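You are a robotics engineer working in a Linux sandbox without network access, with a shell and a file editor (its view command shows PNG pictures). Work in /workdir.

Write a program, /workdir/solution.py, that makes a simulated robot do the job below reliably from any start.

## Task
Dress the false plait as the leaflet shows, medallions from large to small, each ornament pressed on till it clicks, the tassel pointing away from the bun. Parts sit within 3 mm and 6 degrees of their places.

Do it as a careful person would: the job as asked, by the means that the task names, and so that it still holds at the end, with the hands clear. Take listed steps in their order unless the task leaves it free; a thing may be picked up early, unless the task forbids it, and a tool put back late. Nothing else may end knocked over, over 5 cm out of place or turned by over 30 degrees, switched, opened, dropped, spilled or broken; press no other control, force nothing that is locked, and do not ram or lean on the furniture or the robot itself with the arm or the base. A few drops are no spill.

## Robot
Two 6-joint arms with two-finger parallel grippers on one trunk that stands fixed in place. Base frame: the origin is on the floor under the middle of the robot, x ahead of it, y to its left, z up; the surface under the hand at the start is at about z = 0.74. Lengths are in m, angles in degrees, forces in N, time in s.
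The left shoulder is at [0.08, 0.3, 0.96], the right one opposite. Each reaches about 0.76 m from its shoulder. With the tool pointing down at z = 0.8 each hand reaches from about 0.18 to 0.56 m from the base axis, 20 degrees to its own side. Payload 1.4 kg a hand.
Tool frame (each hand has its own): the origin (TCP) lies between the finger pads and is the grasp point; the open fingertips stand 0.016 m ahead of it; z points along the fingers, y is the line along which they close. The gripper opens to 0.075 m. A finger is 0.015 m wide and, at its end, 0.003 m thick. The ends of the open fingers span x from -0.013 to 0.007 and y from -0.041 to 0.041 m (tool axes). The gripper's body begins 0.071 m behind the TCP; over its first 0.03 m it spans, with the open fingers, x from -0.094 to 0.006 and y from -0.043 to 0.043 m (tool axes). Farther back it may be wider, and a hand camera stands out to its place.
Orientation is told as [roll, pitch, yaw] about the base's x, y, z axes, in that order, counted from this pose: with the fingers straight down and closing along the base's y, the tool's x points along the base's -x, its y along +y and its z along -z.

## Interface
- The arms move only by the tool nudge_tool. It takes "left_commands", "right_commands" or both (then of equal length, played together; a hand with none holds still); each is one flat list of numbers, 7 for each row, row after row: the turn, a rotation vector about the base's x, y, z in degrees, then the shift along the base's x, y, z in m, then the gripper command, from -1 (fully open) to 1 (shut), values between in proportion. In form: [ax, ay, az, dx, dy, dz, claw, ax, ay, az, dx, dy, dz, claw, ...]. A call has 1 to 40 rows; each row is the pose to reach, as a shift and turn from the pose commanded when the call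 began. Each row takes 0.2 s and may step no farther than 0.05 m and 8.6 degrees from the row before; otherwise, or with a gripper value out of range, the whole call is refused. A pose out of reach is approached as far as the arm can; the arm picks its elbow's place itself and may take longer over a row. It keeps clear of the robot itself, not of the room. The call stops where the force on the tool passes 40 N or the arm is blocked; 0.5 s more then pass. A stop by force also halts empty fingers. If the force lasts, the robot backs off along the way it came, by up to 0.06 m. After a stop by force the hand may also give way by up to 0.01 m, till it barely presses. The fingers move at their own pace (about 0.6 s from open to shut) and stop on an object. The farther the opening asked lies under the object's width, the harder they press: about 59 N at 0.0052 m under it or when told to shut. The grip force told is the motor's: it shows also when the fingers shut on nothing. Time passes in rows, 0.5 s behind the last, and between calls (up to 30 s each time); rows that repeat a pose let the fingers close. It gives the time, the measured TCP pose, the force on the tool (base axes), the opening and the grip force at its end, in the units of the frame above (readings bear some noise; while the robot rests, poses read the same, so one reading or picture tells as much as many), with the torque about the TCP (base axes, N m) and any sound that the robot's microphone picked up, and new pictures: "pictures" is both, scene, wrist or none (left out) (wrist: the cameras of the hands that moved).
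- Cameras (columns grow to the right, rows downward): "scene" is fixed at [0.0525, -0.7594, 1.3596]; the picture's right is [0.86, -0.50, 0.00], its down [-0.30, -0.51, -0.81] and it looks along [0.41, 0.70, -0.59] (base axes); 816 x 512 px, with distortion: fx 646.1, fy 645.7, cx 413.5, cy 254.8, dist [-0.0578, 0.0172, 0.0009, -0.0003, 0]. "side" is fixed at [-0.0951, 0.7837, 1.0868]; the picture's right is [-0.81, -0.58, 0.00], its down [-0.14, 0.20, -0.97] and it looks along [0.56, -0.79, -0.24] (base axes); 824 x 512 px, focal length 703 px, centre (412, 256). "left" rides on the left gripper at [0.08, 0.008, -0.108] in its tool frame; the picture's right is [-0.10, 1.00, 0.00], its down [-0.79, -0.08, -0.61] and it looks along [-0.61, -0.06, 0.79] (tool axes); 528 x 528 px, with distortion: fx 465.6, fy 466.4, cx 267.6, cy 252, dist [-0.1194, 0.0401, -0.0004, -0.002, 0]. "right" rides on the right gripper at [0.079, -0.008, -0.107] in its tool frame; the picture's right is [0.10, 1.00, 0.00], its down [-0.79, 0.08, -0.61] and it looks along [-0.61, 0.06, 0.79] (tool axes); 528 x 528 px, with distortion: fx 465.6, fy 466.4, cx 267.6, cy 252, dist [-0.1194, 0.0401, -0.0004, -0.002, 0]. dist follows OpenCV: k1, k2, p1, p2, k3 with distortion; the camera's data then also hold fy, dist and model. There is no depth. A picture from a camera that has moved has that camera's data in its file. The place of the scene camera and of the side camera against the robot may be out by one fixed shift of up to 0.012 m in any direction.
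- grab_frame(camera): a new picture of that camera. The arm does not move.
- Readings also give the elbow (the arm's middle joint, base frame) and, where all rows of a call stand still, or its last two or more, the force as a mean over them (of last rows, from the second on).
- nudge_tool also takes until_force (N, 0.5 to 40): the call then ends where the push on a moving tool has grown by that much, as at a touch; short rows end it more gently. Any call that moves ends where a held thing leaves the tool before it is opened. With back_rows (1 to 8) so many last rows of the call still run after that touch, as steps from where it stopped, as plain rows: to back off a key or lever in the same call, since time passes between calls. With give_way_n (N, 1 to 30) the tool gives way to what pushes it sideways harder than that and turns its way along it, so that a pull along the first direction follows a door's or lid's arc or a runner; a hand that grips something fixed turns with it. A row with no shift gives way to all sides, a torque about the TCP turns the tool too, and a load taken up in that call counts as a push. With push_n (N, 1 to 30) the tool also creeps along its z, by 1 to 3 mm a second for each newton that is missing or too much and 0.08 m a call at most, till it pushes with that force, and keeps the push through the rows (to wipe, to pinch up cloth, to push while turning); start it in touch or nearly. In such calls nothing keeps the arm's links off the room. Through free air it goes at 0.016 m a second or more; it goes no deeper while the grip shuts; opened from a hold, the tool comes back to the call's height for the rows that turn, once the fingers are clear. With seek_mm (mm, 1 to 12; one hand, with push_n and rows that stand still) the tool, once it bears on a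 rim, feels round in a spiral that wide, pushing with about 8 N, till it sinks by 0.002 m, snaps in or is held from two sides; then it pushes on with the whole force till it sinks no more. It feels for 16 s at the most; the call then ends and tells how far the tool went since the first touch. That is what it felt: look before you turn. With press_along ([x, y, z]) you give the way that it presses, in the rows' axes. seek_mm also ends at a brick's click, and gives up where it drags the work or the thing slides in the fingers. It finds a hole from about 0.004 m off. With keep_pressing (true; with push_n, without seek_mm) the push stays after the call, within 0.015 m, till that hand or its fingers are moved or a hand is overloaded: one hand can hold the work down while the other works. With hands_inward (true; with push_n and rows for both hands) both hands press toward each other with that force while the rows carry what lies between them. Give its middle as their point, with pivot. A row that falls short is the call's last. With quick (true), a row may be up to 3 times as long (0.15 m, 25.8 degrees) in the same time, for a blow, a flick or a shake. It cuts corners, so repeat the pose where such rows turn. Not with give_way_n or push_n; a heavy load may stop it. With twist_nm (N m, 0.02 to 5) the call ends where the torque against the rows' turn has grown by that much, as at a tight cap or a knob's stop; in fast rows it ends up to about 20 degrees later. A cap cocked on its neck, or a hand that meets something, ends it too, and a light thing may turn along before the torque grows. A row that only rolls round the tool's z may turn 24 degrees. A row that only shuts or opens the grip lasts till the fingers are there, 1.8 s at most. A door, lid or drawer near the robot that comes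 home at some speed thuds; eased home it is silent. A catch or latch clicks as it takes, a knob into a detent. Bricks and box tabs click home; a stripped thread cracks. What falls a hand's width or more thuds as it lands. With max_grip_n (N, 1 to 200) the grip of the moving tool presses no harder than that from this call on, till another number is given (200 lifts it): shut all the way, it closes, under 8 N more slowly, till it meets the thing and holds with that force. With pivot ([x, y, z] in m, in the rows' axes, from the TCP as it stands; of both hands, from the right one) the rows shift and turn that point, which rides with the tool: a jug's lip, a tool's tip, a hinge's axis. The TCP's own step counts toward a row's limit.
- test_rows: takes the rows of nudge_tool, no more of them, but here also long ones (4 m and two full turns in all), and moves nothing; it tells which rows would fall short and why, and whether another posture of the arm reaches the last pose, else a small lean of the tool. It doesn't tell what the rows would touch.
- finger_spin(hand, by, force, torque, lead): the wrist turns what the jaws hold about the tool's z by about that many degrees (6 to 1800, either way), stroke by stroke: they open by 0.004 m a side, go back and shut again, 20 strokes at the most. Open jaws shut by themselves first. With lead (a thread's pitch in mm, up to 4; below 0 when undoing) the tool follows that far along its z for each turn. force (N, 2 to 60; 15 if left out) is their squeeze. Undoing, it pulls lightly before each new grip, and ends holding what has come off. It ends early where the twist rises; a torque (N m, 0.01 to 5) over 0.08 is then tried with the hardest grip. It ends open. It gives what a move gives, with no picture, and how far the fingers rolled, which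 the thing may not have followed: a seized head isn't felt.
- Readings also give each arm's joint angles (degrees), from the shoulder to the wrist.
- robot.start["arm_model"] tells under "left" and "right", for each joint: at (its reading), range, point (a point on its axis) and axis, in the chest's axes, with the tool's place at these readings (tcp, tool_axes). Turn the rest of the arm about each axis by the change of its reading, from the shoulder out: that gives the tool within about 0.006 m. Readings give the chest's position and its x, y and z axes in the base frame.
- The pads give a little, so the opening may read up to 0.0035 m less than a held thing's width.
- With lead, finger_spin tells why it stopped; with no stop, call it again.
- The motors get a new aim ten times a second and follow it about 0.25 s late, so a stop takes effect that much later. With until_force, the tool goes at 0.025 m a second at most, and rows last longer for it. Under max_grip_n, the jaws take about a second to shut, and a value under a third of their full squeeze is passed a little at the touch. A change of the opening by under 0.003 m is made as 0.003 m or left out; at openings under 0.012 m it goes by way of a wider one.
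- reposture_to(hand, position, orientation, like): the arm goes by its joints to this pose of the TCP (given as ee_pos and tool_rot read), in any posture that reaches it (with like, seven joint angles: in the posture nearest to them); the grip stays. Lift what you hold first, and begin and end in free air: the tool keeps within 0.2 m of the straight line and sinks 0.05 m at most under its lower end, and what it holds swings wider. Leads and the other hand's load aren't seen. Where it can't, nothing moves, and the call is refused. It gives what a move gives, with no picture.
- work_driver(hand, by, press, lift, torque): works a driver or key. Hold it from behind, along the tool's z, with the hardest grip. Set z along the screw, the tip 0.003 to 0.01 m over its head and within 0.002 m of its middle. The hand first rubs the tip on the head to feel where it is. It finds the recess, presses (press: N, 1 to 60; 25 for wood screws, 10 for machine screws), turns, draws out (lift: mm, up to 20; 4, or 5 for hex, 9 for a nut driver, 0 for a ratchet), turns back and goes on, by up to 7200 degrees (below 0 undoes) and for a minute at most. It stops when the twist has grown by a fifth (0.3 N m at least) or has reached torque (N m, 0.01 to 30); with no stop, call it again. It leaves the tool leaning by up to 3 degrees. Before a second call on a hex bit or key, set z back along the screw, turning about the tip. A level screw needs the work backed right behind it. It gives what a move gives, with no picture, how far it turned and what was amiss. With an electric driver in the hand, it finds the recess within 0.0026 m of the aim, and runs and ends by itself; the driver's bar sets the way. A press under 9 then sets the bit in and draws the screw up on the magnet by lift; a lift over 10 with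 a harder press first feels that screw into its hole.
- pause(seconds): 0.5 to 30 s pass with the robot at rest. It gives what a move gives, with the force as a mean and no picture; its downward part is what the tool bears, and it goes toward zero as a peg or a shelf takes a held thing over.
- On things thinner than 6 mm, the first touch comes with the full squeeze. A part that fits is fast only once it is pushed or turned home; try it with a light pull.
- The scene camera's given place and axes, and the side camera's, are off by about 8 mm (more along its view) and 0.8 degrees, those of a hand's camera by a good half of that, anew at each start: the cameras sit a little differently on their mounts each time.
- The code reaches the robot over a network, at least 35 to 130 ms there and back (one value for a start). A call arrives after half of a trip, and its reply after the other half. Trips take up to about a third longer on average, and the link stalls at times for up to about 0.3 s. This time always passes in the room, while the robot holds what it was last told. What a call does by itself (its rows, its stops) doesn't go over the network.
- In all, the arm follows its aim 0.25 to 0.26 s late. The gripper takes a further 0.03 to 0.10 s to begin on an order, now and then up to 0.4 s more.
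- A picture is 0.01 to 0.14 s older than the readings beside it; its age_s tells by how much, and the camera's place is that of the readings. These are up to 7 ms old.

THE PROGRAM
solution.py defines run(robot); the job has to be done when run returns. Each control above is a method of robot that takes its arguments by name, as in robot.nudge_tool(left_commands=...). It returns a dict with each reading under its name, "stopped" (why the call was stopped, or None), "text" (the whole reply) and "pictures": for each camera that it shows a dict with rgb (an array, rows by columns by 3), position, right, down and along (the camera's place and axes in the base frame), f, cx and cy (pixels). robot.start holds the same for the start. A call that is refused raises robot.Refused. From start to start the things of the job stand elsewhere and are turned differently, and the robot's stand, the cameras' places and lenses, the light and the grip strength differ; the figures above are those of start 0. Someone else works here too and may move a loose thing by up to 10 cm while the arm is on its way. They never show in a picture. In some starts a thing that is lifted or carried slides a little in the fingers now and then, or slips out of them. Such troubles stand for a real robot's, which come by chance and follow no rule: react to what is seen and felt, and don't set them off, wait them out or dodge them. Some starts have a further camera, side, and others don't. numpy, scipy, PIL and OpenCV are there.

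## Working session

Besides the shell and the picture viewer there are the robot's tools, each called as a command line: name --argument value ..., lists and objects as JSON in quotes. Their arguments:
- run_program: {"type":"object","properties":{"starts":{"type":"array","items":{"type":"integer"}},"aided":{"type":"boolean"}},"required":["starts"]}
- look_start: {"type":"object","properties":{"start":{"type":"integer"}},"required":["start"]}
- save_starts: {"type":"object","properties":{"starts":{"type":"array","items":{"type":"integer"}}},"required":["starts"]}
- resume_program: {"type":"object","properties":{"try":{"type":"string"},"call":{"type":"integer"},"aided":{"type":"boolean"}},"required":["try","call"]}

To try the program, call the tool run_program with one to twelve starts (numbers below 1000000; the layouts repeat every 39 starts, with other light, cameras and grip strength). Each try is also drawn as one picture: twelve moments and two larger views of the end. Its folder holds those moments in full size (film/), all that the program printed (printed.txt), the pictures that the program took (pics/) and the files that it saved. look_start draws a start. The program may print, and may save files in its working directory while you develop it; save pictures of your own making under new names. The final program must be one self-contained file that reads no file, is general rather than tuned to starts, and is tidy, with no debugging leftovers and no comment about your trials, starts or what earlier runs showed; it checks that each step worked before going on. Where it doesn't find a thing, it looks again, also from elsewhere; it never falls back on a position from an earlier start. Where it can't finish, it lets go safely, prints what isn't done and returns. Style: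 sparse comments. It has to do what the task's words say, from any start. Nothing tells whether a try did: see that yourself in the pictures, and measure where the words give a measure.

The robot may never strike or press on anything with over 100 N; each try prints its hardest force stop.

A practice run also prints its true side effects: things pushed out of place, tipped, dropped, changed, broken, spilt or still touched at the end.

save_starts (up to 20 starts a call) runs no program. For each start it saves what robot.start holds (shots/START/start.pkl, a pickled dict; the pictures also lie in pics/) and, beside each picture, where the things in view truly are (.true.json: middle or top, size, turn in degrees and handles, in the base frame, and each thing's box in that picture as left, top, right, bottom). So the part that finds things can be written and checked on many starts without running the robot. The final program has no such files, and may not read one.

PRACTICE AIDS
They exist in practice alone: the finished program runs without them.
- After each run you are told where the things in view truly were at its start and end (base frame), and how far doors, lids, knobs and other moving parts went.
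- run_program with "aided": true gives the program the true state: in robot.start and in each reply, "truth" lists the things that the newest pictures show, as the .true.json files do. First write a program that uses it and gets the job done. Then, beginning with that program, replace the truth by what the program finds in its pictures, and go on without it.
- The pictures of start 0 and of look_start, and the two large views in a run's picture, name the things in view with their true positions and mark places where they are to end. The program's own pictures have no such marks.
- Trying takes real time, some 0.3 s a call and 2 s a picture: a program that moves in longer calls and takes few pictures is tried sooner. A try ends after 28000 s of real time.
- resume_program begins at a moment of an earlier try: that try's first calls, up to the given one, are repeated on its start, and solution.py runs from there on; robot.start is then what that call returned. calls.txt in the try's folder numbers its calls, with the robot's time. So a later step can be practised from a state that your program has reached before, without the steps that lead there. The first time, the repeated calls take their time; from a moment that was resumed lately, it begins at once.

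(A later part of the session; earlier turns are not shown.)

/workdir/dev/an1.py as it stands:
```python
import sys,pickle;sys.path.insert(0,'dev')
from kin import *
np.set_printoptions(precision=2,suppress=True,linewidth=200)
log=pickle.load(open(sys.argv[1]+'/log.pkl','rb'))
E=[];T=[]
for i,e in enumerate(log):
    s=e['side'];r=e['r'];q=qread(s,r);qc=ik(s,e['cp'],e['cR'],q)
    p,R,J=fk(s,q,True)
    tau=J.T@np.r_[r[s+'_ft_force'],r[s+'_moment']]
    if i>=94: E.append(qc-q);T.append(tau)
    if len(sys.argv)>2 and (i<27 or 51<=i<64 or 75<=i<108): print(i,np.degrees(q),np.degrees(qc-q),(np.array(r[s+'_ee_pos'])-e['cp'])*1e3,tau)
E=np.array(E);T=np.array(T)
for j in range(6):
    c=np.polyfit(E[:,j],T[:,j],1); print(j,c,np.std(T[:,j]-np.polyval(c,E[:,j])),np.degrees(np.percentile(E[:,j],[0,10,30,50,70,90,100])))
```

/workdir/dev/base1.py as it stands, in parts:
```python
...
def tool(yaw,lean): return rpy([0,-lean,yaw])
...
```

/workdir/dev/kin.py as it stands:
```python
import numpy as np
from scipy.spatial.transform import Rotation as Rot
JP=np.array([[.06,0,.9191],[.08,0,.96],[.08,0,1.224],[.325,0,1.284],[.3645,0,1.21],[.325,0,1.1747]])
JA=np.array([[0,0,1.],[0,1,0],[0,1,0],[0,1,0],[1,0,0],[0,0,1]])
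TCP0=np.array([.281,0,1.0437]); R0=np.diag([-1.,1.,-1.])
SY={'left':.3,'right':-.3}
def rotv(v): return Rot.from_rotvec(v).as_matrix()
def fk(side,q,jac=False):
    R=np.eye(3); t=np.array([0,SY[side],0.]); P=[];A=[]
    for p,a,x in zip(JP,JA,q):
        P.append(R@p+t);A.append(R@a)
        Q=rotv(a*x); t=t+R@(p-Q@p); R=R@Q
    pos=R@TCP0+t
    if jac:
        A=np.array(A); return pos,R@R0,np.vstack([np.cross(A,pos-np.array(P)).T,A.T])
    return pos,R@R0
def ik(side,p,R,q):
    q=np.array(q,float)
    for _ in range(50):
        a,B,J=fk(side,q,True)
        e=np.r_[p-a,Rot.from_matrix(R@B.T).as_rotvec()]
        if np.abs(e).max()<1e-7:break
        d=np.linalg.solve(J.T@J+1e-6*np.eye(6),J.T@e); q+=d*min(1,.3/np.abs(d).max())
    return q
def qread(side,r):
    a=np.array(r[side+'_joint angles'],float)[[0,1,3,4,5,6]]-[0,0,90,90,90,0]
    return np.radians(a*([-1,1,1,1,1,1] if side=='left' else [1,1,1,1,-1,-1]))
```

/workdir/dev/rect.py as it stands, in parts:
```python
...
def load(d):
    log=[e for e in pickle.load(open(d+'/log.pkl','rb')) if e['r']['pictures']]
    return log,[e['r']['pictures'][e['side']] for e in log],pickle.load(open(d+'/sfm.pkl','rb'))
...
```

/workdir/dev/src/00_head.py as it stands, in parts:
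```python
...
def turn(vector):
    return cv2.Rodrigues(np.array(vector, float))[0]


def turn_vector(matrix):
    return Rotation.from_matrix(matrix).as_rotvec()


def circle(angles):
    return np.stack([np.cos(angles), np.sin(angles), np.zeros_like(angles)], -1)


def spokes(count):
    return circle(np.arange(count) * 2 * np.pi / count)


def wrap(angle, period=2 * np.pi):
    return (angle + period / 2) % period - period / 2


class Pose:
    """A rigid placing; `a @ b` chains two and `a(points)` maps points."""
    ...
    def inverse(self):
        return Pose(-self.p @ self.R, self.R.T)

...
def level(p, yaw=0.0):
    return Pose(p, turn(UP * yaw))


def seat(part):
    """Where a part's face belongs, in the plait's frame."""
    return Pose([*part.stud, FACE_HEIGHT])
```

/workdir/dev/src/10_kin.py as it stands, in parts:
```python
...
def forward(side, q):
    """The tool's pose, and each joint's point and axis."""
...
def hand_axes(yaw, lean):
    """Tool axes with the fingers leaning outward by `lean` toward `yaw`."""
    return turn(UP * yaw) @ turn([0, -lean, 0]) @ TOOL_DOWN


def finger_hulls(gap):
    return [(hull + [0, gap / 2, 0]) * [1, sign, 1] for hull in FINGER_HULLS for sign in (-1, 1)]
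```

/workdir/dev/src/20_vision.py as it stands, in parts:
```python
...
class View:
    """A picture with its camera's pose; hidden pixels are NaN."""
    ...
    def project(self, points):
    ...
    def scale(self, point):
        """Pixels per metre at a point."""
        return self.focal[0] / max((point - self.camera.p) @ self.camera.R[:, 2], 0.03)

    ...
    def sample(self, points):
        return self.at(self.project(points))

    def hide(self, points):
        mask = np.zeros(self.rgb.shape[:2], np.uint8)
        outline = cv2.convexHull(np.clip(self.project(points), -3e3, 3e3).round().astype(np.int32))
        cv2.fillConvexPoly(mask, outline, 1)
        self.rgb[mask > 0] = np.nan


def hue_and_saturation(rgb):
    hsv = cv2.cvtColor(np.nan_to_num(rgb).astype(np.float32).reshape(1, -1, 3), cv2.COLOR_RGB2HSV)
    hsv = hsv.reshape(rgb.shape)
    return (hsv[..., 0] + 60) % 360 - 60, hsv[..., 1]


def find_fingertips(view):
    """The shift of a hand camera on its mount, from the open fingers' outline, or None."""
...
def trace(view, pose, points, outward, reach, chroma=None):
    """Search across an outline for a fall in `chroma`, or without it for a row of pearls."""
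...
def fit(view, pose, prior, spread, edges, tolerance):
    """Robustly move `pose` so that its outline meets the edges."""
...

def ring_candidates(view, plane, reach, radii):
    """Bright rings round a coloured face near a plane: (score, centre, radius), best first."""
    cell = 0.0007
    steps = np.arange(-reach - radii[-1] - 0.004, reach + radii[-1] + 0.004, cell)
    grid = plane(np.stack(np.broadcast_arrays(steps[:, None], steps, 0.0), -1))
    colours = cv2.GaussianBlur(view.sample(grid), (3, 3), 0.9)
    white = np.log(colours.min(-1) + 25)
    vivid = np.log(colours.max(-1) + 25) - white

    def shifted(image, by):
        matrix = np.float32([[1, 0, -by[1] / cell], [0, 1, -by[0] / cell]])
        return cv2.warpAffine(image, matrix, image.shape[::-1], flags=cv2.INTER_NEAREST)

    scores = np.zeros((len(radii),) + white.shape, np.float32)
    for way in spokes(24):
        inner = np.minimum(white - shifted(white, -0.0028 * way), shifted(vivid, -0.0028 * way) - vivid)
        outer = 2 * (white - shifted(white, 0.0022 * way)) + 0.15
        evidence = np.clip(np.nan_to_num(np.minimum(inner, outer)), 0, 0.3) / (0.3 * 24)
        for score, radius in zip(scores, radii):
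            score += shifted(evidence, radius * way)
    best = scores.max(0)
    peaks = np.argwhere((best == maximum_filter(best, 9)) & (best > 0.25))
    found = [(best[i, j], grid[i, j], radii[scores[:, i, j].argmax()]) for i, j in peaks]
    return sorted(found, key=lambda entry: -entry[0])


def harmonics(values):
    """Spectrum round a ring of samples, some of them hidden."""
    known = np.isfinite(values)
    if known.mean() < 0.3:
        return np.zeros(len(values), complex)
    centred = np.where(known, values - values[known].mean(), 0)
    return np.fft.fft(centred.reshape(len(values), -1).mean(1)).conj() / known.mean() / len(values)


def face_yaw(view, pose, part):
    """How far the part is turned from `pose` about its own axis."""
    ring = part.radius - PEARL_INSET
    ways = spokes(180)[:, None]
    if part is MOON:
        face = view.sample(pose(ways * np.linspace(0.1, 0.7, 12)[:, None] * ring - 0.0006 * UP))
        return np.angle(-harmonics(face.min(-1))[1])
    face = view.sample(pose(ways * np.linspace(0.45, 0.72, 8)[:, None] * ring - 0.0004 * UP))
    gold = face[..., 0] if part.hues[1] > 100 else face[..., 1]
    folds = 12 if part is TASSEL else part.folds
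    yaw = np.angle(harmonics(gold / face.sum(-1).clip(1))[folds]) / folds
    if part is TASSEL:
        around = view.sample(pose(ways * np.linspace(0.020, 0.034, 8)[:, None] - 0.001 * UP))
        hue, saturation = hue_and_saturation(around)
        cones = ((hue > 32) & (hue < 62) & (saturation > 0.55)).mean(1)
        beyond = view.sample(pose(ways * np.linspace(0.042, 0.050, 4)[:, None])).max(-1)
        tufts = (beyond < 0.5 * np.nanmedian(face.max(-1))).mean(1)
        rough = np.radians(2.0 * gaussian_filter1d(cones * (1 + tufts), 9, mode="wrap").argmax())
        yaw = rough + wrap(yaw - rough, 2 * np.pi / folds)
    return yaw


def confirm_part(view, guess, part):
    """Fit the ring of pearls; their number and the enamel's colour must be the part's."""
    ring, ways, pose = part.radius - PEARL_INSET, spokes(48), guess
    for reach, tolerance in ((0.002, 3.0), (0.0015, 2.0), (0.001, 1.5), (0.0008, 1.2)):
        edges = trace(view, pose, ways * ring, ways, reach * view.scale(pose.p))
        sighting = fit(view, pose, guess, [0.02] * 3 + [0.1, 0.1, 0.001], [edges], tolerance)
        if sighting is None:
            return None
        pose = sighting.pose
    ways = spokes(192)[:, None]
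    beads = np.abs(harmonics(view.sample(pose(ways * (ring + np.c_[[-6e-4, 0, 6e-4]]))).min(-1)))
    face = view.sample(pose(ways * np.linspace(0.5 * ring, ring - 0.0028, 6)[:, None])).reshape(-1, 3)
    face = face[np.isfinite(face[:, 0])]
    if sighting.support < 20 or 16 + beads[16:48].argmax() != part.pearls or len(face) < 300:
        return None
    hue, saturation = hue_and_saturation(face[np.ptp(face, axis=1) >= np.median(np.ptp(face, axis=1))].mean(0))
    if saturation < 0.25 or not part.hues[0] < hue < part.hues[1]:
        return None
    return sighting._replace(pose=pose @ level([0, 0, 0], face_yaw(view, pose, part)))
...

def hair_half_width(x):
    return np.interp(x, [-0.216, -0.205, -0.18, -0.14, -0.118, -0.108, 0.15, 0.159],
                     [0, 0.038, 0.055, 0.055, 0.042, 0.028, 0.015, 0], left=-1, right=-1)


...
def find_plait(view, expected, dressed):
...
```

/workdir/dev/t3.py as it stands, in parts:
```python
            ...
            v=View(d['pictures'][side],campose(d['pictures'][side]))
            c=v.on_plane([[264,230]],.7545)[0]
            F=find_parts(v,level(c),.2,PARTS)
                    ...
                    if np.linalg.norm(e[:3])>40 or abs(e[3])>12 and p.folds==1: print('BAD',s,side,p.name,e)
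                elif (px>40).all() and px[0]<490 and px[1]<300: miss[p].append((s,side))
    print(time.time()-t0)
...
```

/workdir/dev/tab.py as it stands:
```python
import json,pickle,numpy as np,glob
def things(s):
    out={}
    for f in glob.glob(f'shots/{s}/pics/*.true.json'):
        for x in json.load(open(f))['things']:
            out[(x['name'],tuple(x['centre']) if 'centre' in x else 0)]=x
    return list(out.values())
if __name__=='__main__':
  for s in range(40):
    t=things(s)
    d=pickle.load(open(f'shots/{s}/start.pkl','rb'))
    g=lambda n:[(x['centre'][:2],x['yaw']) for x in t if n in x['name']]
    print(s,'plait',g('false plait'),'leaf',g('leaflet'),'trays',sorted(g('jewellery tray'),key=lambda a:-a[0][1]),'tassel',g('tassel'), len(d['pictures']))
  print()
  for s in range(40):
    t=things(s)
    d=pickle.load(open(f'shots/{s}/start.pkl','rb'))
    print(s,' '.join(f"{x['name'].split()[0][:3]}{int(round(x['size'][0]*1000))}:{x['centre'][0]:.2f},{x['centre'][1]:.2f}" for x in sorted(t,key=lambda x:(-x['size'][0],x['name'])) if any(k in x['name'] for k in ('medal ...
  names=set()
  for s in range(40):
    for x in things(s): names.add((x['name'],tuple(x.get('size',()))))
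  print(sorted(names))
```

```bash
cd /workdir && python3 dev/an1.py runs/005_start0; python3 dev/an1.py runs/005_start2; python3 dev/an1.py runs/005_start0 v | head -50
```

```text
0 [-25.63   0.  ] 0.18290006359861968 [-0.85 -0.64 -0.46 -0.05  0.39  0.53  0.77]
1 [17.98  0.27] 0.3733556373654803 [-1.91 -1.66 -1.29 -0.76  0.99  1.27  1.64]
2 [-88.92  -0.23] 0.6412565586598149 [-1.81 -1.45 -1.12 -0.64  0.7   0.99  1.33]
3 [34.69 -0.03] 0.9294715231768909 [-1.51 -1.18 -0.91  0.73  1.05  1.31  1.52]
4 [-1.76  0.02] 0.1502265388502614 [-1.22 -1.04 -0.88 -0.05  0.83  1.04  1.2 ]
5 [-4.11 -0.  ] 0.07885013413197983 [-1.04 -0.95 -0.67  0.57  0.78  0.98  1.39]
0 [-12.   0.] 0.23106548266350946 [-0.7  -0.44 -0.24  0.01  0.25  0.53  0.77]
1 [23.99  0.26] 0.42510034805889124 [-1.87 -1.54 -1.28 -0.76  1.04  1.34  1.48]
2 [-83.23  -0.24] 0.6383679068066934 [-2.06 -1.64 -1.41 -1.13  0.82  1.19  1.61]
3 [26.12 -0.02] 0.9977060550486703 [-2.4  -1.72 -1.28  1.07  1.47  1.63  1.9 ]
4 [-1.43  0.  ] 0.13303087110036046 [-1.27 -1.   -0.78  0.05  0.84  1.02  1.3 ]
5 [-3.87 -0.  ] 0.08062037724226491 [-1.13 -0.81 -0.61  0.49  0.71  0.88  1.15]
0 [  0.7  20.6  15.7 -56.7   0.8  -0.9] [-0.7   1.48  0.27 -1.35 -0.8   0.9 ] [-1.4  7.7  9.9] [ 0.36 -0.6  -0.27  0.14  0.2  -0.09]
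1 [  0.7  20.6  15.7 -57.    0.8  -0.9] [-0.7   1.48  0.27 -1.05 -0.8   0.9 ] [-0.5  7.4  9.7] [ 0.52 -0.79 -0.49  0.07  0.29 -0.11]
2 [  0.6  20.7  15.8 -57.    0.7  -0.9] [-0.6   1.38  0.17 -1.05 -0.7   0.9 ] [-0.9  7.1  9.2] [ 0.12 -0.48 -0.23  0.13  0.12 -0.08]
3 [  0.6  20.7  15.8 -57.    0.7  -0.8] [-0.6   1.21 -0.07 -0.63 -0.7   0.8 ] [-1.1  6.8  7.3] [ 0.46 -0.12  0.29  0.31  0.24 -0.09]
4 [  0.6  20.7  15.8 -57.    0.7  -0.8] [-0.6   1.03 -0.32 -0.21 -0.7   0.8 ] [-1.2  6.8  5.4] [ 0.19 -0.22  0.32  0.4   0.13 -0.06]
5 [  0.6  20.7  15.8 -57.    0.7  -0.8] [-0.6   0.86 -0.57  0.21 -0.7   0.8 ] [-1.1  6.6  3.5] [ 0.17  0.    0.53  0.43  0.14 -0.08]
6 [  0.5  20.7  15.7 -56.9   0.7  -0.8] [-0.5   0.69 -0.73  0.53 -0.7   0.8 ] [-1.1  6.3  1.6] [ 0.34  0.13  0.67  0.46  0.21 -0.08]
7 [  0.4  20.7  15.7 -56.9   0.7  -0.7] [-0.4   0.53 -0.99  0.96 -0.7   0.7 ] [-1.   5.3 -0.2] [ 0.57  0.44  1.43  0.93  0.31 -0.13]
8 [  0.4  20.7  15.6 -56.4   0.7  -0.7] [-0.4   0.36 -1.15  0.88 -0.7   0.7 ] [-2.3  5.2 -2.4] [ 0.26  1.04  1.92  1.04  0.17 -0.08]
9 [  0.4  20.7  15.6 -56.4   0.7  -0.7] [-0.4   0.53 -0.89  0.46 -0.7   0.7 ] [-2.2  5.1 -0.4] [ 0.2   0.88  1.41  0.72  0.16 -0.1 ]
10 [  0.4  20.7  15.6 -56.5   0.7  -0.7] [-0.4   0.69 -0.63  0.13 -0.7   0.7 ] [-2.1  5.   1.6] [ 0.47  0.4   1.05  0.69  0.24 -0.12]
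11 [  0.4  20.7  15.6 -56.5   0.7  -0.7] [-0.4   0.86 -0.37 -0.29 -0.7   0.7 ] [-2.   5.   3.4] [ 0.31  0.46  1.4   0.95  0.21 -0.08]
12 [  0.4  20.7  15.6 -56.5   0.7  -0.7] [-0.4   1.03 -0.12 -0.71 -0.7   0.7 ] [-2.   4.9  5.3] [-0.05  0.11  0.98  0.8   0.03 -0.04]
13 [  0.3  20.8  15.6 -56.5   0.7  -0.7] [-0.3   1.11  0.13 -1.13 -0.7   0.7 ] [-1.9  4.8  7.2] [ 0.23  0.08  0.68  0.6   0.14 -0.05]
14 [  0.3  20.8  15.6 -56.9   0.7  -0.7] [-0.3   1.28  0.37 -1.15 -0.7   0.7 ] [-0.7  5.   9.2] [ 0.15 -0.7  -0.19  0.23  0.14 -0.1 ]
15 [  0.3  21.   15.6 -57.3   0.7  -0.7] [-0.3   1.26  0.61 -1.18 -0.7   0.7 ] [0.5 4.5 9.7] [-0.02 -0.63 -0.18  0.23  0.08 -0.05]
16 [  0.3  21.2  15.7 -57.8   0.7  -0.7] [-0.3   1.25  0.75 -1.1  -0.7   0.7 ] [ 1.9  4.8 11.1] [ 0.14 -0.66 -0.26  0.17  0.11 -0.06]
17 [  0.3  21.4  15.7 -58.3   0.7  -0.7] [-0.3   1.23  0.98 -1.02 -0.7   0.7 ] [ 3.7  4.7 11.8] [-0.12 -1.02 -0.77 -0.09  0.04 -0.06]
18 [  0.3  21.5  16.  -58.7   0.7  -0.6] [-0.3   1.32  0.91 -1.04 -0.7   0.6 ] [ 3.2  4.6 11.9] [ 0.05 -0.72 -0.57 -0.06  0.12 -0.03]
19 [  0.3  21.8  16.1 -58.9   0.7  -0.6] [-0.3   1.21  1.04 -1.25 -0.7   0.6 ] [ 3.5  4.3 12.1] [ 0.48 -1.06 -0.85 -0.15  0.29 -0.12]
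20 [  0.3  21.9  16.4 -59.4   0.7  -0.6] [-0.3   1.31  0.96 -1.17 -0.7   0.6 ] [ 3.1  4.4 12.2] [ 0.01 -0.71 -0.22  0.25  0.05 -0.05]
21 [  0.3  21.8  16.4 -59.3   0.7  -0.6] [-0.3   1.21  0.74 -0.85 -0.7   0.6 ] [ 3.   4.3 10.2] [ 0.44 -0.92 -0.75 -0.15  0.24 -0.1 ]
22 [  0.3  21.8  16.4 -59.3   0.7  -0.6] [-0.3   1.02  0.51 -0.44 -0.7   0.6 ] [2.9 4.3 8.2] [ 0.27 -0.62 -0.37  0.01  0.19 -0.07]
23 [  0.3  21.8  16.5 -59.3   0.7  -0.6] [-0.3   0.83  0.18 -0.02 -0.7   0.6 ] [2.8 4.2 6.2] [ 0.04 -0.63 -0.31  0.04  0.09 -0.07]
24 [  0.2  21.8  16.5 -59.3   0.7  -0.6] [-0.2   0.65 -0.05  0.4  -0.7   0.6 ] [2.7 4.  4.2] [ 0.05 -0.57 -0.51 -0.16  0.09 -0.06]
25 [  0.2  21.8  16.4 -59.3   0.7  -0.6] [-0.2   0.46 -0.19  0.82 -0.7   0.6 ] [2.7 4.  2.2] [ 0.39 -0.09  0.19  0.18  0.21 -0.11]
26 [  0.2  21.8  16.4 -59.1   0.7  -0.6] [-0.2   0.28 -0.43  1.05 -0.7   0.6 ] [2.1 4.2 0.2] [ 0.28  0.2   0.92  0.64  0.18 -0.06]
51 [  0.4  21.8  16.9 -58.1   0.6  -0.6] [-0.09  0.29 -0.93  0.05 -0.7   0.31] [-5.1  2.9 -2.5] [ 0.19  0.88  1.71  1.    0.09 -0.04]
52 [  0.4  21.8  16.9 -58.1   0.6  -0.6] [ 0.21  0.29 -0.94  0.05 -0.81  0.02] [-4.9  1.4 -2.4] [-0.32  0.48  1.08  0.66 -0.1   0.04]
53 [  0.5  21.8  16.9 -58.1   0.6  -0.7] [ 0.42  0.29 -0.94  0.05 -0.91 -0.16] [-5.  -0.5 -2.5] [-0.04  0.69  1.43  0.84  0.03  0.01]
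54 [  0.5  21.8  16.9 -58.1   0.6  -0.7] [ 0.72  0.3  -0.96  0.06 -1.02 -0.45] [-4.9 -2.2 -2.4] [-0.15  0.34  1.15  0.8  -0.03  0.07]
55 [  0.9  21.8  16.8 -58.1   0.5  -0.7] [ 0.63  0.31 -0.87  0.06 -1.02 -0.74] [-4.6 -1.7 -2.3] [-0.33  0.76  1.79  1.13 -0.12  0.13]
56 [  1.3  21.8  16.8 -58.1   0.4  -1. ] [ 0.54  0.32 -0.89  0.07 -1.03 -0.72] [-4.4 -1.4 -1.9] [-0.33  1.2   2.29  1.3  -0.11  0.11]
57 [  1.3  21.8  16.8 -58.1   0.4  -1. ] [ 0.23  0.31 -0.87  0.06 -0.92 -0.44] [-4.3  0.4 -1.8] [-0.24  0.65  1.56  0.98 -0.09  0.09]
58 [  1.2  21.8  16.7 -58.1   0.4  -0.9] [ 0.02  0.3  -0.76  0.06 -0.82 -0.25] [-4.2  1.9 -1.7] [0.07 0.91 1.59 0.86 0.07 0.02]
59 [  1.   21.8  16.7 -58.1   0.4  -0.9] [-0.08  0.29 -0.74  0.05 -0.71  0.04] [-4.1  2.6 -1.8] [ 0.34  0.35  1.28  0.91  0.18 -0.05]
60 [  0.9  21.8  16.7 -58.1   0.4  -0.9] [-0.29  0.29 -0.74  0.05 -0.61  0.32] [-3.8  4.  -1.8] [-0.11  0.38  1.    0.67  0.02 -0.02]
61 [  0.9  21.8  16.7 -58.1   0.4  -0.8] [-0.59  0.29 -0.73  0.05 -0.5   0.51] [-3.7  5.7 -1.7] [ 0.21  0.46  1.1   0.72  0.15 -0.05]
62 [  0.6  21.8  16.7 -58.1   0.4  -0.8] [-0.6   0.28 -0.73  0.05 -0.4   0.8 ] [-3.9  5.9 -1.6] [ 0.53  0.36  0.94  0.61  0.27 -0.1 ]
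63 [  0.2  21.8  16.7 -58.1   0.4  -0.5] [-0.51  0.29 -0.73  0.05 -0.3   0.79] [-3.4  5.2 -1.4] [ 0.42  0.36  0.85  0.56  0.23 -0.12]
75 [ -0.4  21.8  16.5 -58.3   0.4   0.5] [ 0.4  -0.48  0.74 -1.27 -0.4  -0.5 ] [-1.9 -2.  -0.5] [-0.23 -0.46 -1.21 -0.73 -0.12  0.1 ]
76 [ -0.4  21.7  18.3 -60.5   0.4   0.5] [ 0.4  -1.13  0.21 -0.58 -0.4  -0.5 ] [-3.4 -1.8 -6.9] [-0.42 -0.3  -1.71 -1.23 -0.15  0.07]
77 [ -0.4  21.7  18.8 -61.4   0.4   0.6] [ 0.4  -1.86  0.96 -1.2  -0.4  -0.6 ] [-2.6 -2.1 -8.2] [ 0.12 -0.46 -2.13 -1.49  0.07  0.01]
78 [ -0.4  21.2  20.  -62.8   0.5   0.6] [ 0.4  -2.08  1.01 -1.33 -0.5  -0.6 ] [-3.3 -2.  -9.9] [-0.07 -0.42 -1.95 -1.36 -0.02  0.01]
79 [ -0.4  21.3  20.  -62.8   0.4   0.6] [ 0.4  -1.46 -0.24  0.2  -0.4  -0.6 ] [ -3.2  -2.  -10. ] [-0.27  0.79  0.14 -0.28 -0.15  0.12]
80 [ -0.4  21.3  19.6 -62.1   0.4   0.5] [ 0.4  -0.73 -1.09  1.02 -0.4  -0.5 ] [-3.9 -1.8 -9.1] [-0.26  1.02  1.29  0.54 -0.1   0.07]
81 [ -0.4  21.3  18.6 -61.    0.4   0.5] [ 0.4   0.02 -1.36  1.43 -0.4  -0.5 ] [-2.5 -1.6 -5.5] [-0.48  0.83  1.34  0.68 -0.21  0.13]
82 [ -0.3  21.4  17.6 -59.6   0.4   0.5] [ 0.3   0.68 -1.63  1.55 -0.4  -0.5 ] [-2.2 -1.6 -2. ] [-0.17  0.57  1.62  1.   -0.08  0.09]
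83 [ -0.3  21.4  16.1 -58.    0.4   0.5] [ 0.3   1.46 -1.41  1.45 -0.4  -0.5 ] [ 0.1 -1.4  3.8] [-0.27  0.8   2.21  1.38 -0.08  0.11]
84 [ -0.3  22.5  14.3 -56.    0.4   0.5] [ 0.3   1.15 -0.9   0.96 -0.4  -0.5 ] [ 0.4 -1.3  3.9] [-0.25  0.61  2.2   1.5  -0.08  0.01]Exception ignored on flushing sys.stdout:
BrokenPipeError: [Errno 32] Broken pipe
```

```bash
cd /workdir && cat > dev/an3.py <<'EOF'
import sys,pickle;sys.path.insert(0,'dev')
from kin import *
np.set_printoptions(precision=2,suppress=True,linewidth=200)
for run in ('005_start0','005_start2'):
  log=pickle.load(open(f'runs/{run}/log.pkl','rb'))
  for lam in (0,1e-4,1e-3,2.5e-3,1e-2):
    A=[];W=[]
    for i,e in enumerate(log):
        s=e['side'];r=e['r'];q=qread(s,r);qc=ik(s,e['cp'],e['cR'],q)
        p,R,J=fk(s,q,True)
        A.append(-np.linalg.solve(J@J.T+lam*np.eye(6),J)*(qc-q)); W.append(np.r_[r[s+'_ft_force'],r[s+'_moment']])
    A=np.array(A);W=np.array(W)
    for sl in (slice(0,3),slice(3,6)):
        a=A[:,sl].reshape(-1,6);w=W[:,sl].ravel(); K=np.linalg.lstsq(a,w,rcond=None)[0]
        print(run,lam,sl,K,(w-a@K).reshape(-1,3).std(0),W[:,sl].std(0))
EOF
python3 dev/an3.py
```

```text
005_start0 0 slice(0, 3, None) [28.15 32.71 29.73  3.03 -0.5   3.03] [0.99 0.48 0.58] [4.02 1.03 1.29]
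005_start0 0 slice(3, 6, None) [-2.36  0.53 -0.48  2.98  3.1   3.37] [0.03 0.03 0.02] [0.05 0.06 0.05]
005_start0 0.0001 slice(0, 3, None) [28.21 32.8  29.88  3.05 -0.48  3.03] [0.99 0.48 0.58] [4.02 1.03 1.29]
005_start0 0.0001 slice(3, 6, None) [-2.37  0.54 -0.49  2.99  3.1   3.37] [0.03 0.03 0.02] [0.05 0.06 0.05]
005_start0 0.001 slice(0, 3, None) [28.79 33.59 31.27  3.23 -0.32  3.05] [0.99 0.48 0.58] [4.02 1.03 1.29]
005_start0 0.001 slice(3, 6, None) [-2.4   0.55 -0.51  3.07  3.12  3.42] [0.03 0.03 0.02] [0.05 0.06 0.05]
005_start0 0.0025 slice(0, 3, None) [29.73 34.87 33.58  3.53 -0.05  3.09] [0.99 0.48 0.57] [4.02 1.03 1.29]
005_start0 0.0025 slice(3, 6, None) [-2.44  0.58 -0.55  3.21  3.16  3.49] [0.03 0.03 0.02] [0.05 0.06 0.05]
005_start0 0.01 slice(0, 3, None) [34.32 40.74 45.15  4.91  1.26  3.3 ] [1.   0.48 0.58] [4.02 1.03 1.29]
005_start0 0.01 slice(3, 6, None) [-2.53  0.71 -0.78  3.82  3.3   3.81] [0.03 0.03 0.02] [0.05 0.06 0.05]
005_start2 0 slice(0, 3, None) [20.32 32.44 28.49  4.03 -2.01  6.88] [0.92 0.62 0.55] [4.21 1.   1.46]
005_start2 0 slice(3, 6, None) [-4.33  0.4  -0.45  3.01  3.11  2.94] [0.03 0.02 0.02] [0.04 0.08 0.04]
005_start2 0.0001 slice(0, 3, None) [20.37 32.52 28.64  4.05 -2.    6.89] [0.92 0.62 0.55] [4.21 1.   1.46]
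005_start2 0.0001 slice(3, 6, None) [-4.34  0.4  -0.45  3.02  3.11  2.95] [0.03 0.02 0.02] [0.04 0.08 0.04]
005_start2 0.001 slice(0, 3, None) [20.83 33.29 30.    4.22 -1.91  7.04] [0.92 0.62 0.55] [4.21 1.   1.46]
005_start2 0.001 slice(3, 6, None) [-4.4   0.41 -0.47  3.1   3.14  2.99] [0.03 0.02 0.02] [0.04 0.08 0.04]
005_start2 0.0025 slice(0, 3, None) [21.58 34.51 32.25  4.49 -1.76  7.28] [0.91 0.62 0.55] [4.21 1.   1.46]
005_start2 0.0025 slice(3, 6, None) [-4.48  0.43 -0.5   3.24  3.18  3.05] [0.03 0.02 0.02] [0.04 0.08 0.04]
005_start2 0.01 slice(0, 3, None) [25.13 40.08 43.47  5.73 -1.    8.42] [0.91 0.61 0.58] [4.21 1.   1.46]
005_start2 0.01 slice(3, 6, None) [-4.73  0.51 -0.69  3.86  3.35  3.32] [0.03 0.02 0.02] [0.04 0.08 0.04]
```

```bash
cd /workdir && python3 - <<'EOF'
s=open('dev/src/20_vision.py').read()
a=s.index('def face_yaw'); b=s.index('def hair_half_width')
new='''def face_yaw(view, pose, part):
    """How far the part is turned from `pose` about its own axis; None for a tassel without cones."""
    ring = part.radius - PEARL_INSET
    ways = spokes(180)[:, None]
    if part is MOON:
        face = view.sample(pose(ways * np.linspace(0.1, 0.7, 12)[:, None] * ring - 0.0006 * UP))
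        return np.angle(-harmonics(face.min(-1))[1])
    face = view.sample(pose(ways * np.linspace(0.45, 0.72, 8)[:, None] * ring - 0.0004 * UP))
    gold = face[..., 0] if part.hues[1] > 100 else face[..., 1]
    folds = 12 if part is TASSEL else part.folds
    yaw = np.angle(harmonics(gold / face.sum(-1).clip(1))[folds]) / folds
    if part is TASSEL:
        around = view.sample(pose(ways * np.linspace(0.020, 0.034, 8)[:, None] - 0.001 * UP))
        hue, saturation = hue_and_saturation(around)
        cones = ((hue > 25) & (hue < 62) & (saturation > 0.55)).mean(1)
        beyond = view.sample(pose(ways * np.linspace(0.042, 0.050, 4)[:, None])).max(-1)
        tufts = (beyond < 0.5 * np.nanmedian(face.max(-1))).mean(1)
        bunch = gaussian_filter1d(cones * (1 + tufts), 9, mode="wrap")
        rough = np.radians(2.0 * bunch.argmax())
        return rough + wrap(yaw - rough, 2 * np.pi / folds) if bunch.max() > 0.2 else None
    return yaw


def has_colour(view, pose, part):
    ring = part.radius - PEARL_INSET
    face = view.sample(pose(spokes(48)[:, None] * np.linspace(0.5 * ring, ring - 0.0028, 4)[:, None]))
    face = face[np.isfinite(face[..., 0])]
    if len(face) < 50:
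        return False
    chroma = np.ptp(face, axis=1)
    hue, saturation = hue_and_saturation(face[chroma >= np.median(chroma)].mean(0))
    return saturation > 0.25 and part.hues[0] < hue < part.hues[1]


def confirm_part(view, guess, part):
    """Fit the ring of pearls; their number and the enamel's colour must be the part's."""
    ring, ways, pose = part.radius - PEARL_INSET, spokes(48), guess
    if not has_colour(view, guess, part):
        return None
    for reach, tolerance in ((0.002, 3.0), (0.0015, 2.0), (0.001, 1.5), (0.0008, 1.2)):
        edges = trace(view, pose, ways * ring, ways, reach * view.scale(pose.p))
        sighting = fit(view, pose, guess, [0.02] * 3 + [0.1, 0.1, 0.001], [edges], tolerance)
        if sighting is None:
            return None
        pose = sighting.pose
    beads = view.sample(pose(spokes(192)[:, None] * (ring + np.c_[[-6e-4, 0, 6e-4]]))).min(-1)
    whole = sighting.support >= max(22, 36 * np.isfinite(beads).mean())
    if not whole or 16 + np.abs(harmonics(beads))[16:48].argmax() != part.pearls:
        return None
    yaw = face_yaw(view, pose, part)
    return None if yaw is None else sighting._replace(pose=pose @ level([0, 0, 0], yaw))


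def find_parts(view, plane, reach, parts):
    """The parts whose faces lie near `plane`, within `reach` of its origin."""
    rings = [part.radius - PEARL_INSET for part in parts]
    radii = np.arange(0.88 * min(rings), 1.13 * max(rings), 0.0006)
    found = {}
    for _, centre, radius in ring_candidates(view, plane, reach, radii)[:20 + 10 * len(parts)]:
        if any(np.linalg.norm(view.project(other.pose.p) - view.project(centre))
               < 0.02 * view.scale(centre) for other in found.values()):
            continue
        for part, ring in zip(parts, rings):
            if part not in found and abs(radius / ring - 1) < 0.14:
                guess = Pose(view.camera.p + (centre - view.camera.p) * ring / radius, plane.R)
                sighting = confirm_part(view, guess, part)
                if sighting:
                    found[part] = sighting
                    break
    return found


'''
s=s[:a]+new+s[b:]
s=s.replace('''        inner = np.minimum(white - shifted(white, -0.0028 * way), shifted(vivid, -0.0028 * way) - vivid)
''','''        inner = np.maximum(*(np.minimum(white - shifted(white, inset), shifted(vivid, inset) - vivid)
                             for inset in (-0.0021 * way, -0.0030 * way)))
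''')
open('dev/src/20_vision.py','w').write(s)
t=open('dev/t3.py').read()
t=t.replace("""            c=v.on_plane""","""            tool=Pose(d[side+'_ee_pos'],Rotation.from_euler('xyz',d[side+'_tool_rot'],degrees=True).as_matrix()@TOOL_DOWN)
            for h in finger_hulls(.075): v.hide(tool(h))
            c=v.on_plane""").replace("elif (px>40).all() and px[0]<490 and px[1]<300:","elif np.isfinite(v.sample(T[p](spokes(8)*.03))).all():")
open('dev/t3.py','w').write(t)
EOF
python3 dev/t3.py
```

```text
BAD 20 right moon [12.93  4.69 -8.65 14.69  2.88 44.  ]
BAD 32 right moon [ -6.9    1.92 -18.43  19.15   4.98  29.  ]
73.83870601654053
head jewel 36 miss [(4, 'right'), (6, 'right')]
    [ 1.31 -5.65 -3.73  0.03  2.21 48.  ] [ 7.64 10.42  9.73  2.19  0.99  3.  ] [-4.16 -2.7  -1.78  0.03  1.14  3.04  4.87]
moon 18 miss [(5, 'right'), (6, 'right'), (7, 'right'), (11, 'right'), (16, 'right'), (17, 'right'), (23, 'right'), (24, 'right'), (29, 'right'), (35, 'right'), (38, 'right')]
    [ 4.52 -4.45 -8.65  5.87  2.53 48.  ] [8.66 6.44 9.66 4.24 1.64 4.37] [ 1.83  2.64  3.79  5.87  7.67 11.59 19.15]
sun 18 miss []
    [ 1.51  1.79 -5.09  0.09  2.55 48.  ] [9.4  7.97 8.17 2.61 1.16 5.02] [-5.15 -1.2  -0.87  0.09  2.92  3.62  6.46]
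first medallion 10 miss [(5, 'left'), (18, 'left'), (30, 'left'), (35, 'left'), (36, 'left')]
    [ 3.32 -0.31 -7.12 -0.39  1.56 47.5 ] [ 7.78  5.93 13.53  0.76  0.89  6.17] [-1.64 -1.21 -0.85 -0.39  0.34  0.51  0.61]
second medallion 17 miss [(10, 'right')]
    [-0.2   0.84 -2.28  0.78  2.25 48.  ] [9.66 9.18 9.93 2.52 0.93 3.82] [-4.75 -1.39 -0.81  0.78  3.16  3.8   5.94]
third medallion 27 miss [(4, 'right'), (6, 'right'), (16, 'right'), (17, 'right'), (26, 'right'), (29, 'right'), (37, 'right')]
    [ 4.57 -3.55 -4.96  0.16  2.51 48.  ] [ 8.22  9.56 10.14  2.04  1.07  0.38] [-4.   -2.7  -1.4   0.16  1.31  2.42  4.  ]
fourth medallion 23 miss []
    [ 1.23  2.24 -6.96  0.06  2.4  48.  ] [10.3  11.45  8.32  2.36  0.85  5.27] [-6.37 -1.94 -0.68  0.06  1.58  3.89  4.45]
fifth medallion 15 miss [(30, 'left'), (34, 'left'), (37, 'left')]
    [ 4.1   3.25 -5.43  1.4   2.24 48.  ] [10.33  7.42  8.78  4.26  1.11  4.23] [-1.3  -1.07 -0.32  1.4   2.79  9.1  12.63]
tassel 38 miss []
    [ 3.01 -3.48 -7.37 -0.11  3.   48.  ] [8.07 9.02 8.82 2.12 1.43 0.  ] [-4.16 -2.36 -1.65 -0.11  1.03  2.44  5.22]
```

```bash
cd /workdir && python3 - <<'EOF'
s=open('dev/src/20_vision.py').read()
s=s.replace('''def ring_candidates(view, plane, reach, radii):
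    """Bright rings round a coloured face near a plane: (score, centre, radius), best first."""''','''def ring_scores(view, plane, reach, radii):
    """A grid on the plane, and for each radius how much a bright ring surrounds colour there."""''')
a=s.index('    best = scores.max(0)\n    peaks'); b=s.index('def harmonics')
s=s[:a]+'    return grid, scores\n\n\n'+s[b:]
a=s.index('    found = {}\n    for _, centre, radius in ring_candidates'); b=s.index('def hair_half_width')
s=s[:a]+'''    grid, scores = ring_scores(view, plane, reach, radii)
    found = {}
    for part, ring in zip(parts, rings):
        fitting = np.abs(radii / ring - 1) < 0.13
        best = scores[fitting].max(0)
        peaks = np.argwhere((best == maximum_filter(best, 5)) & (best > 0.2))
        for i, j in sorted(peaks, key=lambda peak: -best[tuple(peak)])[:25]:
            radius = radii[fitting][scores[fitting, i, j].argmax()]
            guess = Pose(view.camera.p + (grid[i, j] - view.camera.p) * ring / radius, plane.R)
            sighting = confirm_part(view, guess, part)
            if sighting:
                found[part] = sighting
                break
    return found


'''+s[b:]
open('dev/src/20_vision.py','w').write(s)
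EOF
python3 dev/t3.py
```

```text
BAD 16 right moon [ -1.37  18.06 -10.    12.43   3.78  47.  ]
BAD 20 right moon [12.93  4.69 -8.65 14.69  2.88 44.  ]
BAD 26 left third medallion [-41.89 718.61  -9.76  20.46  11.99  36.  ]
BAD 32 right moon [ -6.9    1.92 -18.43  19.15   4.98  29.  ]
127.82274532318115
head jewel 36 miss [(4, 'right'), (6, 'right')]
    [ 1.31 -5.65 -3.73  0.03  2.21 48.  ] [ 7.64 10.42  9.73  2.19  0.99  3.  ] [-4.16 -2.7  -1.78  0.03  1.14  3.04  4.87]
moon 28 miss [(6, 'right'), (17, 'right'), (24, 'right'), (35, 'right')]
    [ 5.01 -1.19 -8.65  5.77  3.15 47.5 ] [9.02 8.34 8.77 3.8  1.61 4.63] [ 1.83  3.05  3.59  5.77  7.68 10.91 19.15]
sun 18 miss []
    [ 1.51  1.79 -5.09  0.09  2.55 48.  ] [9.4  7.97 8.17 2.61 1.16 5.02] [-5.15 -1.2  -0.87  0.09  2.92  3.62  6.46]
first medallion 11 miss [(5, 'left'), (18, 'left'), (30, 'left'), (35, 'left'), (36, 'left')]
    [ 1.42 -1.38 -7.15  0.03  1.8  47.  ] [ 8.35  5.97 12.96  0.77  0.89  6.86] [-1.64 -1.16 -0.84  0.03  0.42  0.55  0.61]
second medallion 18 miss [(10, 'right')]
    [-1.55  0.35 -3.46  0.58  2.16 48.  ] [ 9.39  9.11 10.06  2.45  0.95  4.15] [-4.75 -1.37 -0.61  0.58  3.    3.76  5.94]
third medallion 28 miss [(4, 'right'), (6, 'right'), (16, 'right'), (17, 'right'), (26, 'right'), (29, 'right'), (37, 'right')]
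    [ 4.35 -3.21 -5.06  0.33  2.53 48.  ] [ 11.58 134.16  10.     4.29   2.06   2.24] [-4.   -2.61 -1.38  0.33  1.37  2.93 20.46]
fourth medallion 23 miss []
    [ 1.23  2.24 -6.96  0.06  2.4  48.  ] [10.3  11.45  8.32  2.36  0.85  5.27] [-6.37 -1.94 -0.68  0.06  1.58  3.89  4.45]
fifth medallion 15 miss [(30, 'left'), (34, 'left'), (37, 'left')]
    [ 4.1   3.25 -5.43  1.4   2.24 48.  ] [10.33  7.42  8.78  4.26  1.11  4.23] [-1.3  -1.07 -0.32  1.4   2.79  9.1  12.63]
tassel 38 miss []
    [ 3.01 -3.48 -7.37 -0.11  3.   48.  ] [8.07 9.02 8.82 2.12 1.43 0.  ] [-4.16 -2.36 -1.65 -0.11  1.03  2.44  5.22]
```

```bash
cd /workdir && cat > dev/src/30_arm.py <<'EOF'
# ---------------------------------------------------------------------- arms

JOINT_SIGNS = {"left": [-1, 1, 1, 1, 1, 1], "right": [1, 1, 1, 1, -1, -1]}
JOINT_SLACK = np.radians([0.55, 1.3, 1.15, 1.15, 0.9, 0.85])
JOINT_STIFFNESS = np.array([80.0, 80, 80, 10, 10, 10])


class Arm:
    """One arm, driven in joint space so that its friction and reading errors can be made up for."""

    def __init__(self, robot, side):
        self.robot, self.side = robot, side
        self.offsets = np.zeros(6)
        self.slack = np.array([JOINT_SLACK, JOINT_SLACK])
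        self.opening = FULL_GAP
        self.read(robot.start)
        self.aim = self.q
        self.mount = None

    def read(self, reply):
        def reading(name):
            return np.array(reply[f"{self.side}_{name}"], float)

        axes = Rotation.from_euler("xyz", reading("tool_rot"), degrees=True).as_matrix() @ TOOL_DOWN
        angles = reading("joint angles")[[0, 1, 3, 4, 5, 6]] - [0, 0, 90, 90, 90, 0]
        rough = np.radians(angles * JOINT_SIGNS[self.side])
        exact = inverse(self.side, Pose(reading("ee_pos"), axes), rough)
        self.q = rough if exact is None else exact
        self.gap, self.force, self.reply = reading("finger_gap"), reading("ft_force"), reply

    @property
    def tool(self):
        return forward(self.side, self.q + self.offsets)[0]

    def jacobian(self, at):
        return jacobian(at, *forward(self.side, self.q + self.offsets)[1:])

    def picture(self):
        picture = self.robot.grab_frame(camera=self.side)["pictures"][self.side]
        if self.mount is None:
            axes = np.transpose([picture[name] for name in ("right", "down", "along")])
            camera = Pose(picture["position"], turn(turn_vector(axes)))
            self.mount = forward(self.side, self.q)[0].inverse() @ camera
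        return picture

    def look(self):
        picture, tool = self.picture(), self.tool
        view = View(picture, tool @ self.mount)
        for hull in finger_hulls(self.gap):
            view.hide(tool(hull))
        return view

    def send(self, aims, **options):
        for first in range(0, len(aims), 40):
            origin, rows = forward(self.side, self.aim)[0], []
            for aim in aims[first:first + 40]:
                tool = forward(self.side, aim)[0]
                rows += [*np.degrees(turn_vector(tool.R @ origin.R.T)), *(tool.p - origin.p),
                         1 - 2 * self.opening / FULL_GAP]
            self.read(self.robot.nudge_tool(**{f"{self.side}_commands": list(map(float, rows))}, **options))
            self.aim = aim

    def path(self, goals, step):
        path, here = [self.q], self.tool
        for goal in goals:
            shift, spin = goal.p - here.p, turn_vector(goal.R @ here.R.T)
            count = int(max(np.linalg.norm(shift) / step, np.linalg.norm(spin) / 0.07)) + 1
            for share in np.arange(1, count + 1) / count:
                q = inverse(self.side, here.moved(shift * share, spin * share), path[-1] + self.offsets)
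                path.append(q - self.offsets)
            here = goal
        return np.array(path)

    def follow(self, path):
        """Lead each joint along the path by its slack, and learn the slack from where it stops."""
        way, aims = np.zeros(6), [self.q]
        for before, after in zip(path, path[1:]):
            way = np.clip(way + (after - before) / np.radians(0.1), -1, 1)
            aims.append(after + way * np.where(way > 0, *self.slack))
        self.send(aims + [aims[-1]] * 2 + [path[-1]])
        lead = (aims[-1] - self.q) * way
        for slack, moved in zip(self.slack, (way > 0.99, way < -0.99)):
            slack += 0.6 * moved * (np.clip(lead, 0.3 * JOINT_SLACK, 2.2 * JOINT_SLACK) - slack)

    def go(self, *goals, step=0.03):
        self.follow(self.path(goals, step))

    def grip(self, opening):
        self.opening = opening
        self.send([self.aim] * 3)


EOF
cat > dev/exp/logger.py <<'EOF'


# ---- dev only
import pickle, traceback
np.set_printoptions(precision=2, suppress=True, linewidth=200)
class Logged:
    def __init__(s, robot):
        s._r = robot; s.start = robot.start; s.Refused = robot.Refused; s.log = [('start', {}, robot.start)]; s.last = robot.start
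    def __getattr__(s, name):
        f = getattr(s._r, name)
        def call(**kw):
            try: r = f(**kw)
            except s.Refused as e:
                s.log.append((name, kw, 'REFUSED ' + str(e))); raise
            s.log.append((name, kw, r)); s.last = r
            return r
        return call
    def note(s, tag, **kw): s.log.append(('note', tag, kw))
def truth_parts(T):
    out = {}
    for x in (T['things'] if isinstance(T, dict) else T):
        n = x['name']
        if 'centre' not in x: continue
        c = np.array(x['centre'], float)
        if n == 'false plait': out['plait'] = level([c[0], c[1], PAD_Z], np.radians(x['yaw'])); continue
        if 'tassel' in n: p = TASSEL; c -= .021 * circle(np.radians(x['yaw']))
        elif 'moon' in n: p = MOON
        elif 'sun' in n: p = PARTS[2]
        elif 'head' in n: p = PARTS[0]
        elif 'medallion' in n: p = min(PARTS[3:8], key=lambda p: abs(2 * p.radius - x['size'][0]))
        else: continue
        c[2] = x['foot_top_z'][0] + FACE_HEIGHT
        out[p] = level(c, np.radians(x['yaw'])); out[p].raw = x
    return out
_run = run
def run(robot):
    robot = Logged(robot)
    try: _run(robot)
    except Exception: traceback.print_exc(); print(traceback.format_exc())
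    finally: pickle.dump(robot.log, open('log.pkl', 'wb'))
EOF
cat > dev/exp/e1.py <<'EOF'
def calibrate(arm):
    sg = 1 if arm.side == 'left' else -1
    pics = [arm.picture()]
    arm.go(Pose([.40, sg * .36, 1.0], hand_axes(0, .9)))
    pics.append(arm.picture())
    sh = find_fingertips(View(dict(pics[1], rgb=np.maximum(pics[0]['rgb'], pics[1]['rgb'])), arm.mount))
    print('mount', sh * 1e3, [None if (x := find_fingertips(View(p, arm.mount))) is None else x * 1e3 for p in pics])
    arm.mount.p += sh
    arm.P = np.diag(np.radians([1.5] * 6) ** 2)

def learn(arm, s, z):
    rel = arm.tool.inverse() @ s.pose
    rows = [2, 3, 4]
    H = arm.jacobian(s.pose.p)[rows]
    r = np.r_[z - s.pose.p[2], np.cross(s.pose.R[:, 2], UP)[:2]]
    N = s.covariance[np.ix_(rows, rows)] + np.diag([.001, .005, .005]) ** 2
    arm.P += np.eye(6) * np.radians(.1) ** 2
    G = arm.P @ H.T @ np.linalg.inv(H @ arm.P @ H.T + N)
    arm.offsets = arm.offsets + G @ r; arm.P -= G @ H @ arm.P
    print('  learn', r * [1e3, 57, 57], np.sqrt(np.diag(N)) * [1e3, 57, 57], np.degrees(arm.offsets), s.support)
    return arm.tool @ rel

def pinch_at(p, yaw, lean):
    R = hand_axes(yaw, lean)
    return Pose(p - R @ PINCH, R)

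def show(arm, tag, goal=None):
    e = '' if goal is None else np.r_[(arm.tool.p - goal.p) * 1e3, np.degrees(turn_vector(arm.tool.R @ goal.R.T))]
    extra = {k: v for k, v in arm.reply.items() if not k.startswith(('left', 'right', 'chest', 'text', 'pictures', 'truth')) and v is not None}
    print(tag, arm.tool(PINCH) * 1e3, e, 'F', arm.force, 'gap %.1f' % (arm.gap * 1e3), extra)

def pick(robot, arm, part, lean):
    at = truth_parts(robot.start['truth'])[part]
    arm.opening = 2 * part.radius + .024
    for h in (.08, .035, .025):
        goal = pinch_at(np.r_[at.p[:2], TRAY_Z + .006 + h], 0, lean)
        arm.go(goal); show(arm, 'hover', goal)
        s = find_parts(arm.look(), level(at.p), .04, [part])[part]
        at = learn(arm, s, TRAY_Z + FACE_HEIGHT)
    goal = pinch_at(at.p - UP * (FACE_HEIGHT - .005), 0, lean)
    arm.go(goal, step=.008); show(arm, 'down', goal)
    s = find_parts(arm.look(), level(at.p), .02, [part]).get(part)
    if s: print('  rel', (s.pose.p - arm.tool(PINCH)) * 1e3, s.support)
    arm.grip(0); show(arm, 'shut', goal)
    hold = arm.tool.inverse() @ level(arm.tool(PINCH) + .004 * UP)
    arm.go(goal.moved(.07 * UP)); show(arm, 'up')
    return hold

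def see_held(arm, view, hold, part):
    s = find_parts(view, arm.tool @ hold, .01, [part]).get(part)
    if s is None:
        print('  held not seen'); return hold
    print('  held', (s.pose.p - arm.tool(PINCH)) * 1e3, np.degrees(s.pose.R[:2, 2]), s.support, 'tool', arm.tool.inverse()(s.pose.p) * 1e3, np.degrees(arm.tool.R.T @ s.pose.R[:, 2])[:2])
    return arm.tool.inverse() @ s.pose

def run(robot):
    arm = Arm(robot, 'left')
    calibrate(arm)
    dressed = []
    plait = truth_parts(robot.start['truth'])['plait']
    for part, mode in ((PARTS[3], 'joint'), (PARTS[2], 'cart'), (PARTS[4], 'seek')):
        print('=====', part.name, mode)
        lean = np.radians(22)
        hold = pick(robot, arm, part, lean)
        hold = see_held(arm, arm.look(), hold, part)
        for h in (.045, .02, .012, .012, None):
            if h:
                now = arm.tool @ hold
                face = level(plait(seat(part).p + h * UP), now.yaw)
                goal = face @ hold.inverse()
                arm.go(goal, step=.03 if h > .04 else .008); show(arm, 'over', goal)
            else: break
            view = arm.look()
            hold = see_held(arm, view, hold, part)
            view.hide((arm.tool @ hold)(np.vstack([spokes(24) * (part.radius + .001) + z * UP for z in (.002, -FACE_HEIGHT)])))
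            s = find_plait(view, plait, dressed)
            if s is None: print('  no plait'); continue
            plait = learn(arm, s, PAD_Z)
            print('  off', ((plait @ seat(part)).inverse() @ arm.tool @ hold).p * 1e3)
            T = truth_parts(robot.last['truth'])
            if part in T and 'plait' in T: print('  true', (T['plait'] @ seat(part)).inverse()(T[part].p) * 1e3, T[part].raw['tilt'])
        goal = level(plait(seat(part).p), (arm.tool @ hold).yaw) @ hold.inverse()
        arm.go(goal, step=.004); show(arm, 'seat', goal)
        q0 = arm.aim
        def peek():
            see_held(arm, arm.look(), hold, part)
            T = truth_parts(robot.last['truth'])
            if part in T and 'plait' in T: print('  true', (T['plait'] @ seat(part)).inverse()(T[part].p) * 1e3, T[part].raw['tilt'], T[part].raw['foot_top_z'], T['plait'].p * 1e3)
        peek()
        if mode == 'seek':
            arm.send([arm.aim] * 3, push_n=24, seek_mm=5, press_along=[0, 0, -1]); show(arm, 'seek', goal); print(arm.reply['text'])
            peek()
        else:
            for k in range(1, 9):
                if mode == 'joint': q = q0 + arm.jacobian((goal @ hold).p)[2] * -3.5 * k / JOINT_STIFFNESS
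                else: q = inverse(arm.side, goal.moved(-.005 * k * UP), q0 + arm.offsets) - arm.offsets
                arm.send([q] * 3); show(arm, 'push%d' % k, goal); print('     dq', np.degrees(arm.aim - arm.q))
                if k % 4 == 0: peek()
                if arm.reply['stopped']: break
            arm.send(list(np.linspace(arm.aim, arm.q, 4)))
        arm.grip(2 * part.radius + .01); show(arm, 'open', goal)
        arm.go(goal.moved(.06 * UP), step=.015)
        dressed.append(part)
        view = arm.look()
        s = find_plait(view, plait, dressed); f = find_parts(view, plait @ seat(part), .02, [part]).get(part)
        if s and f: print('  seen', (s.pose @ seat(part)).inverse()(f.pose.p) * 1e3)
        T = truth_parts(robot.last['truth']); print(T[part].raw, T['plait'].p, T['plait'].yaw)
EOF
cat > dev/build.sh <<'EOF'
#!/bin/bash
# build.sh            -> final solution
# build.sh log        -> solution + logger
# build.sh e1 ...     -> library (00-39) + experiment + logger
cd /workdir
if [ -z "$1" ]; then cat dev/src/*.py > solution.py
elif [ "$1" = log ]; then cat dev/src/*.py dev/exp/logger.py $2 > solution.py
else cat dev/src/[0-3]*.py $(for e in "$@"; do echo dev/exp/$e.py; done) dev/exp/logger.py > solution.py; fi
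python3 -c "import ast;ast.parse(open('solution.py').read())"; wc -l solution.py
EOF
chmod +x dev/build.sh; dev/build.sh e1
```

```text
739 solution.py
```

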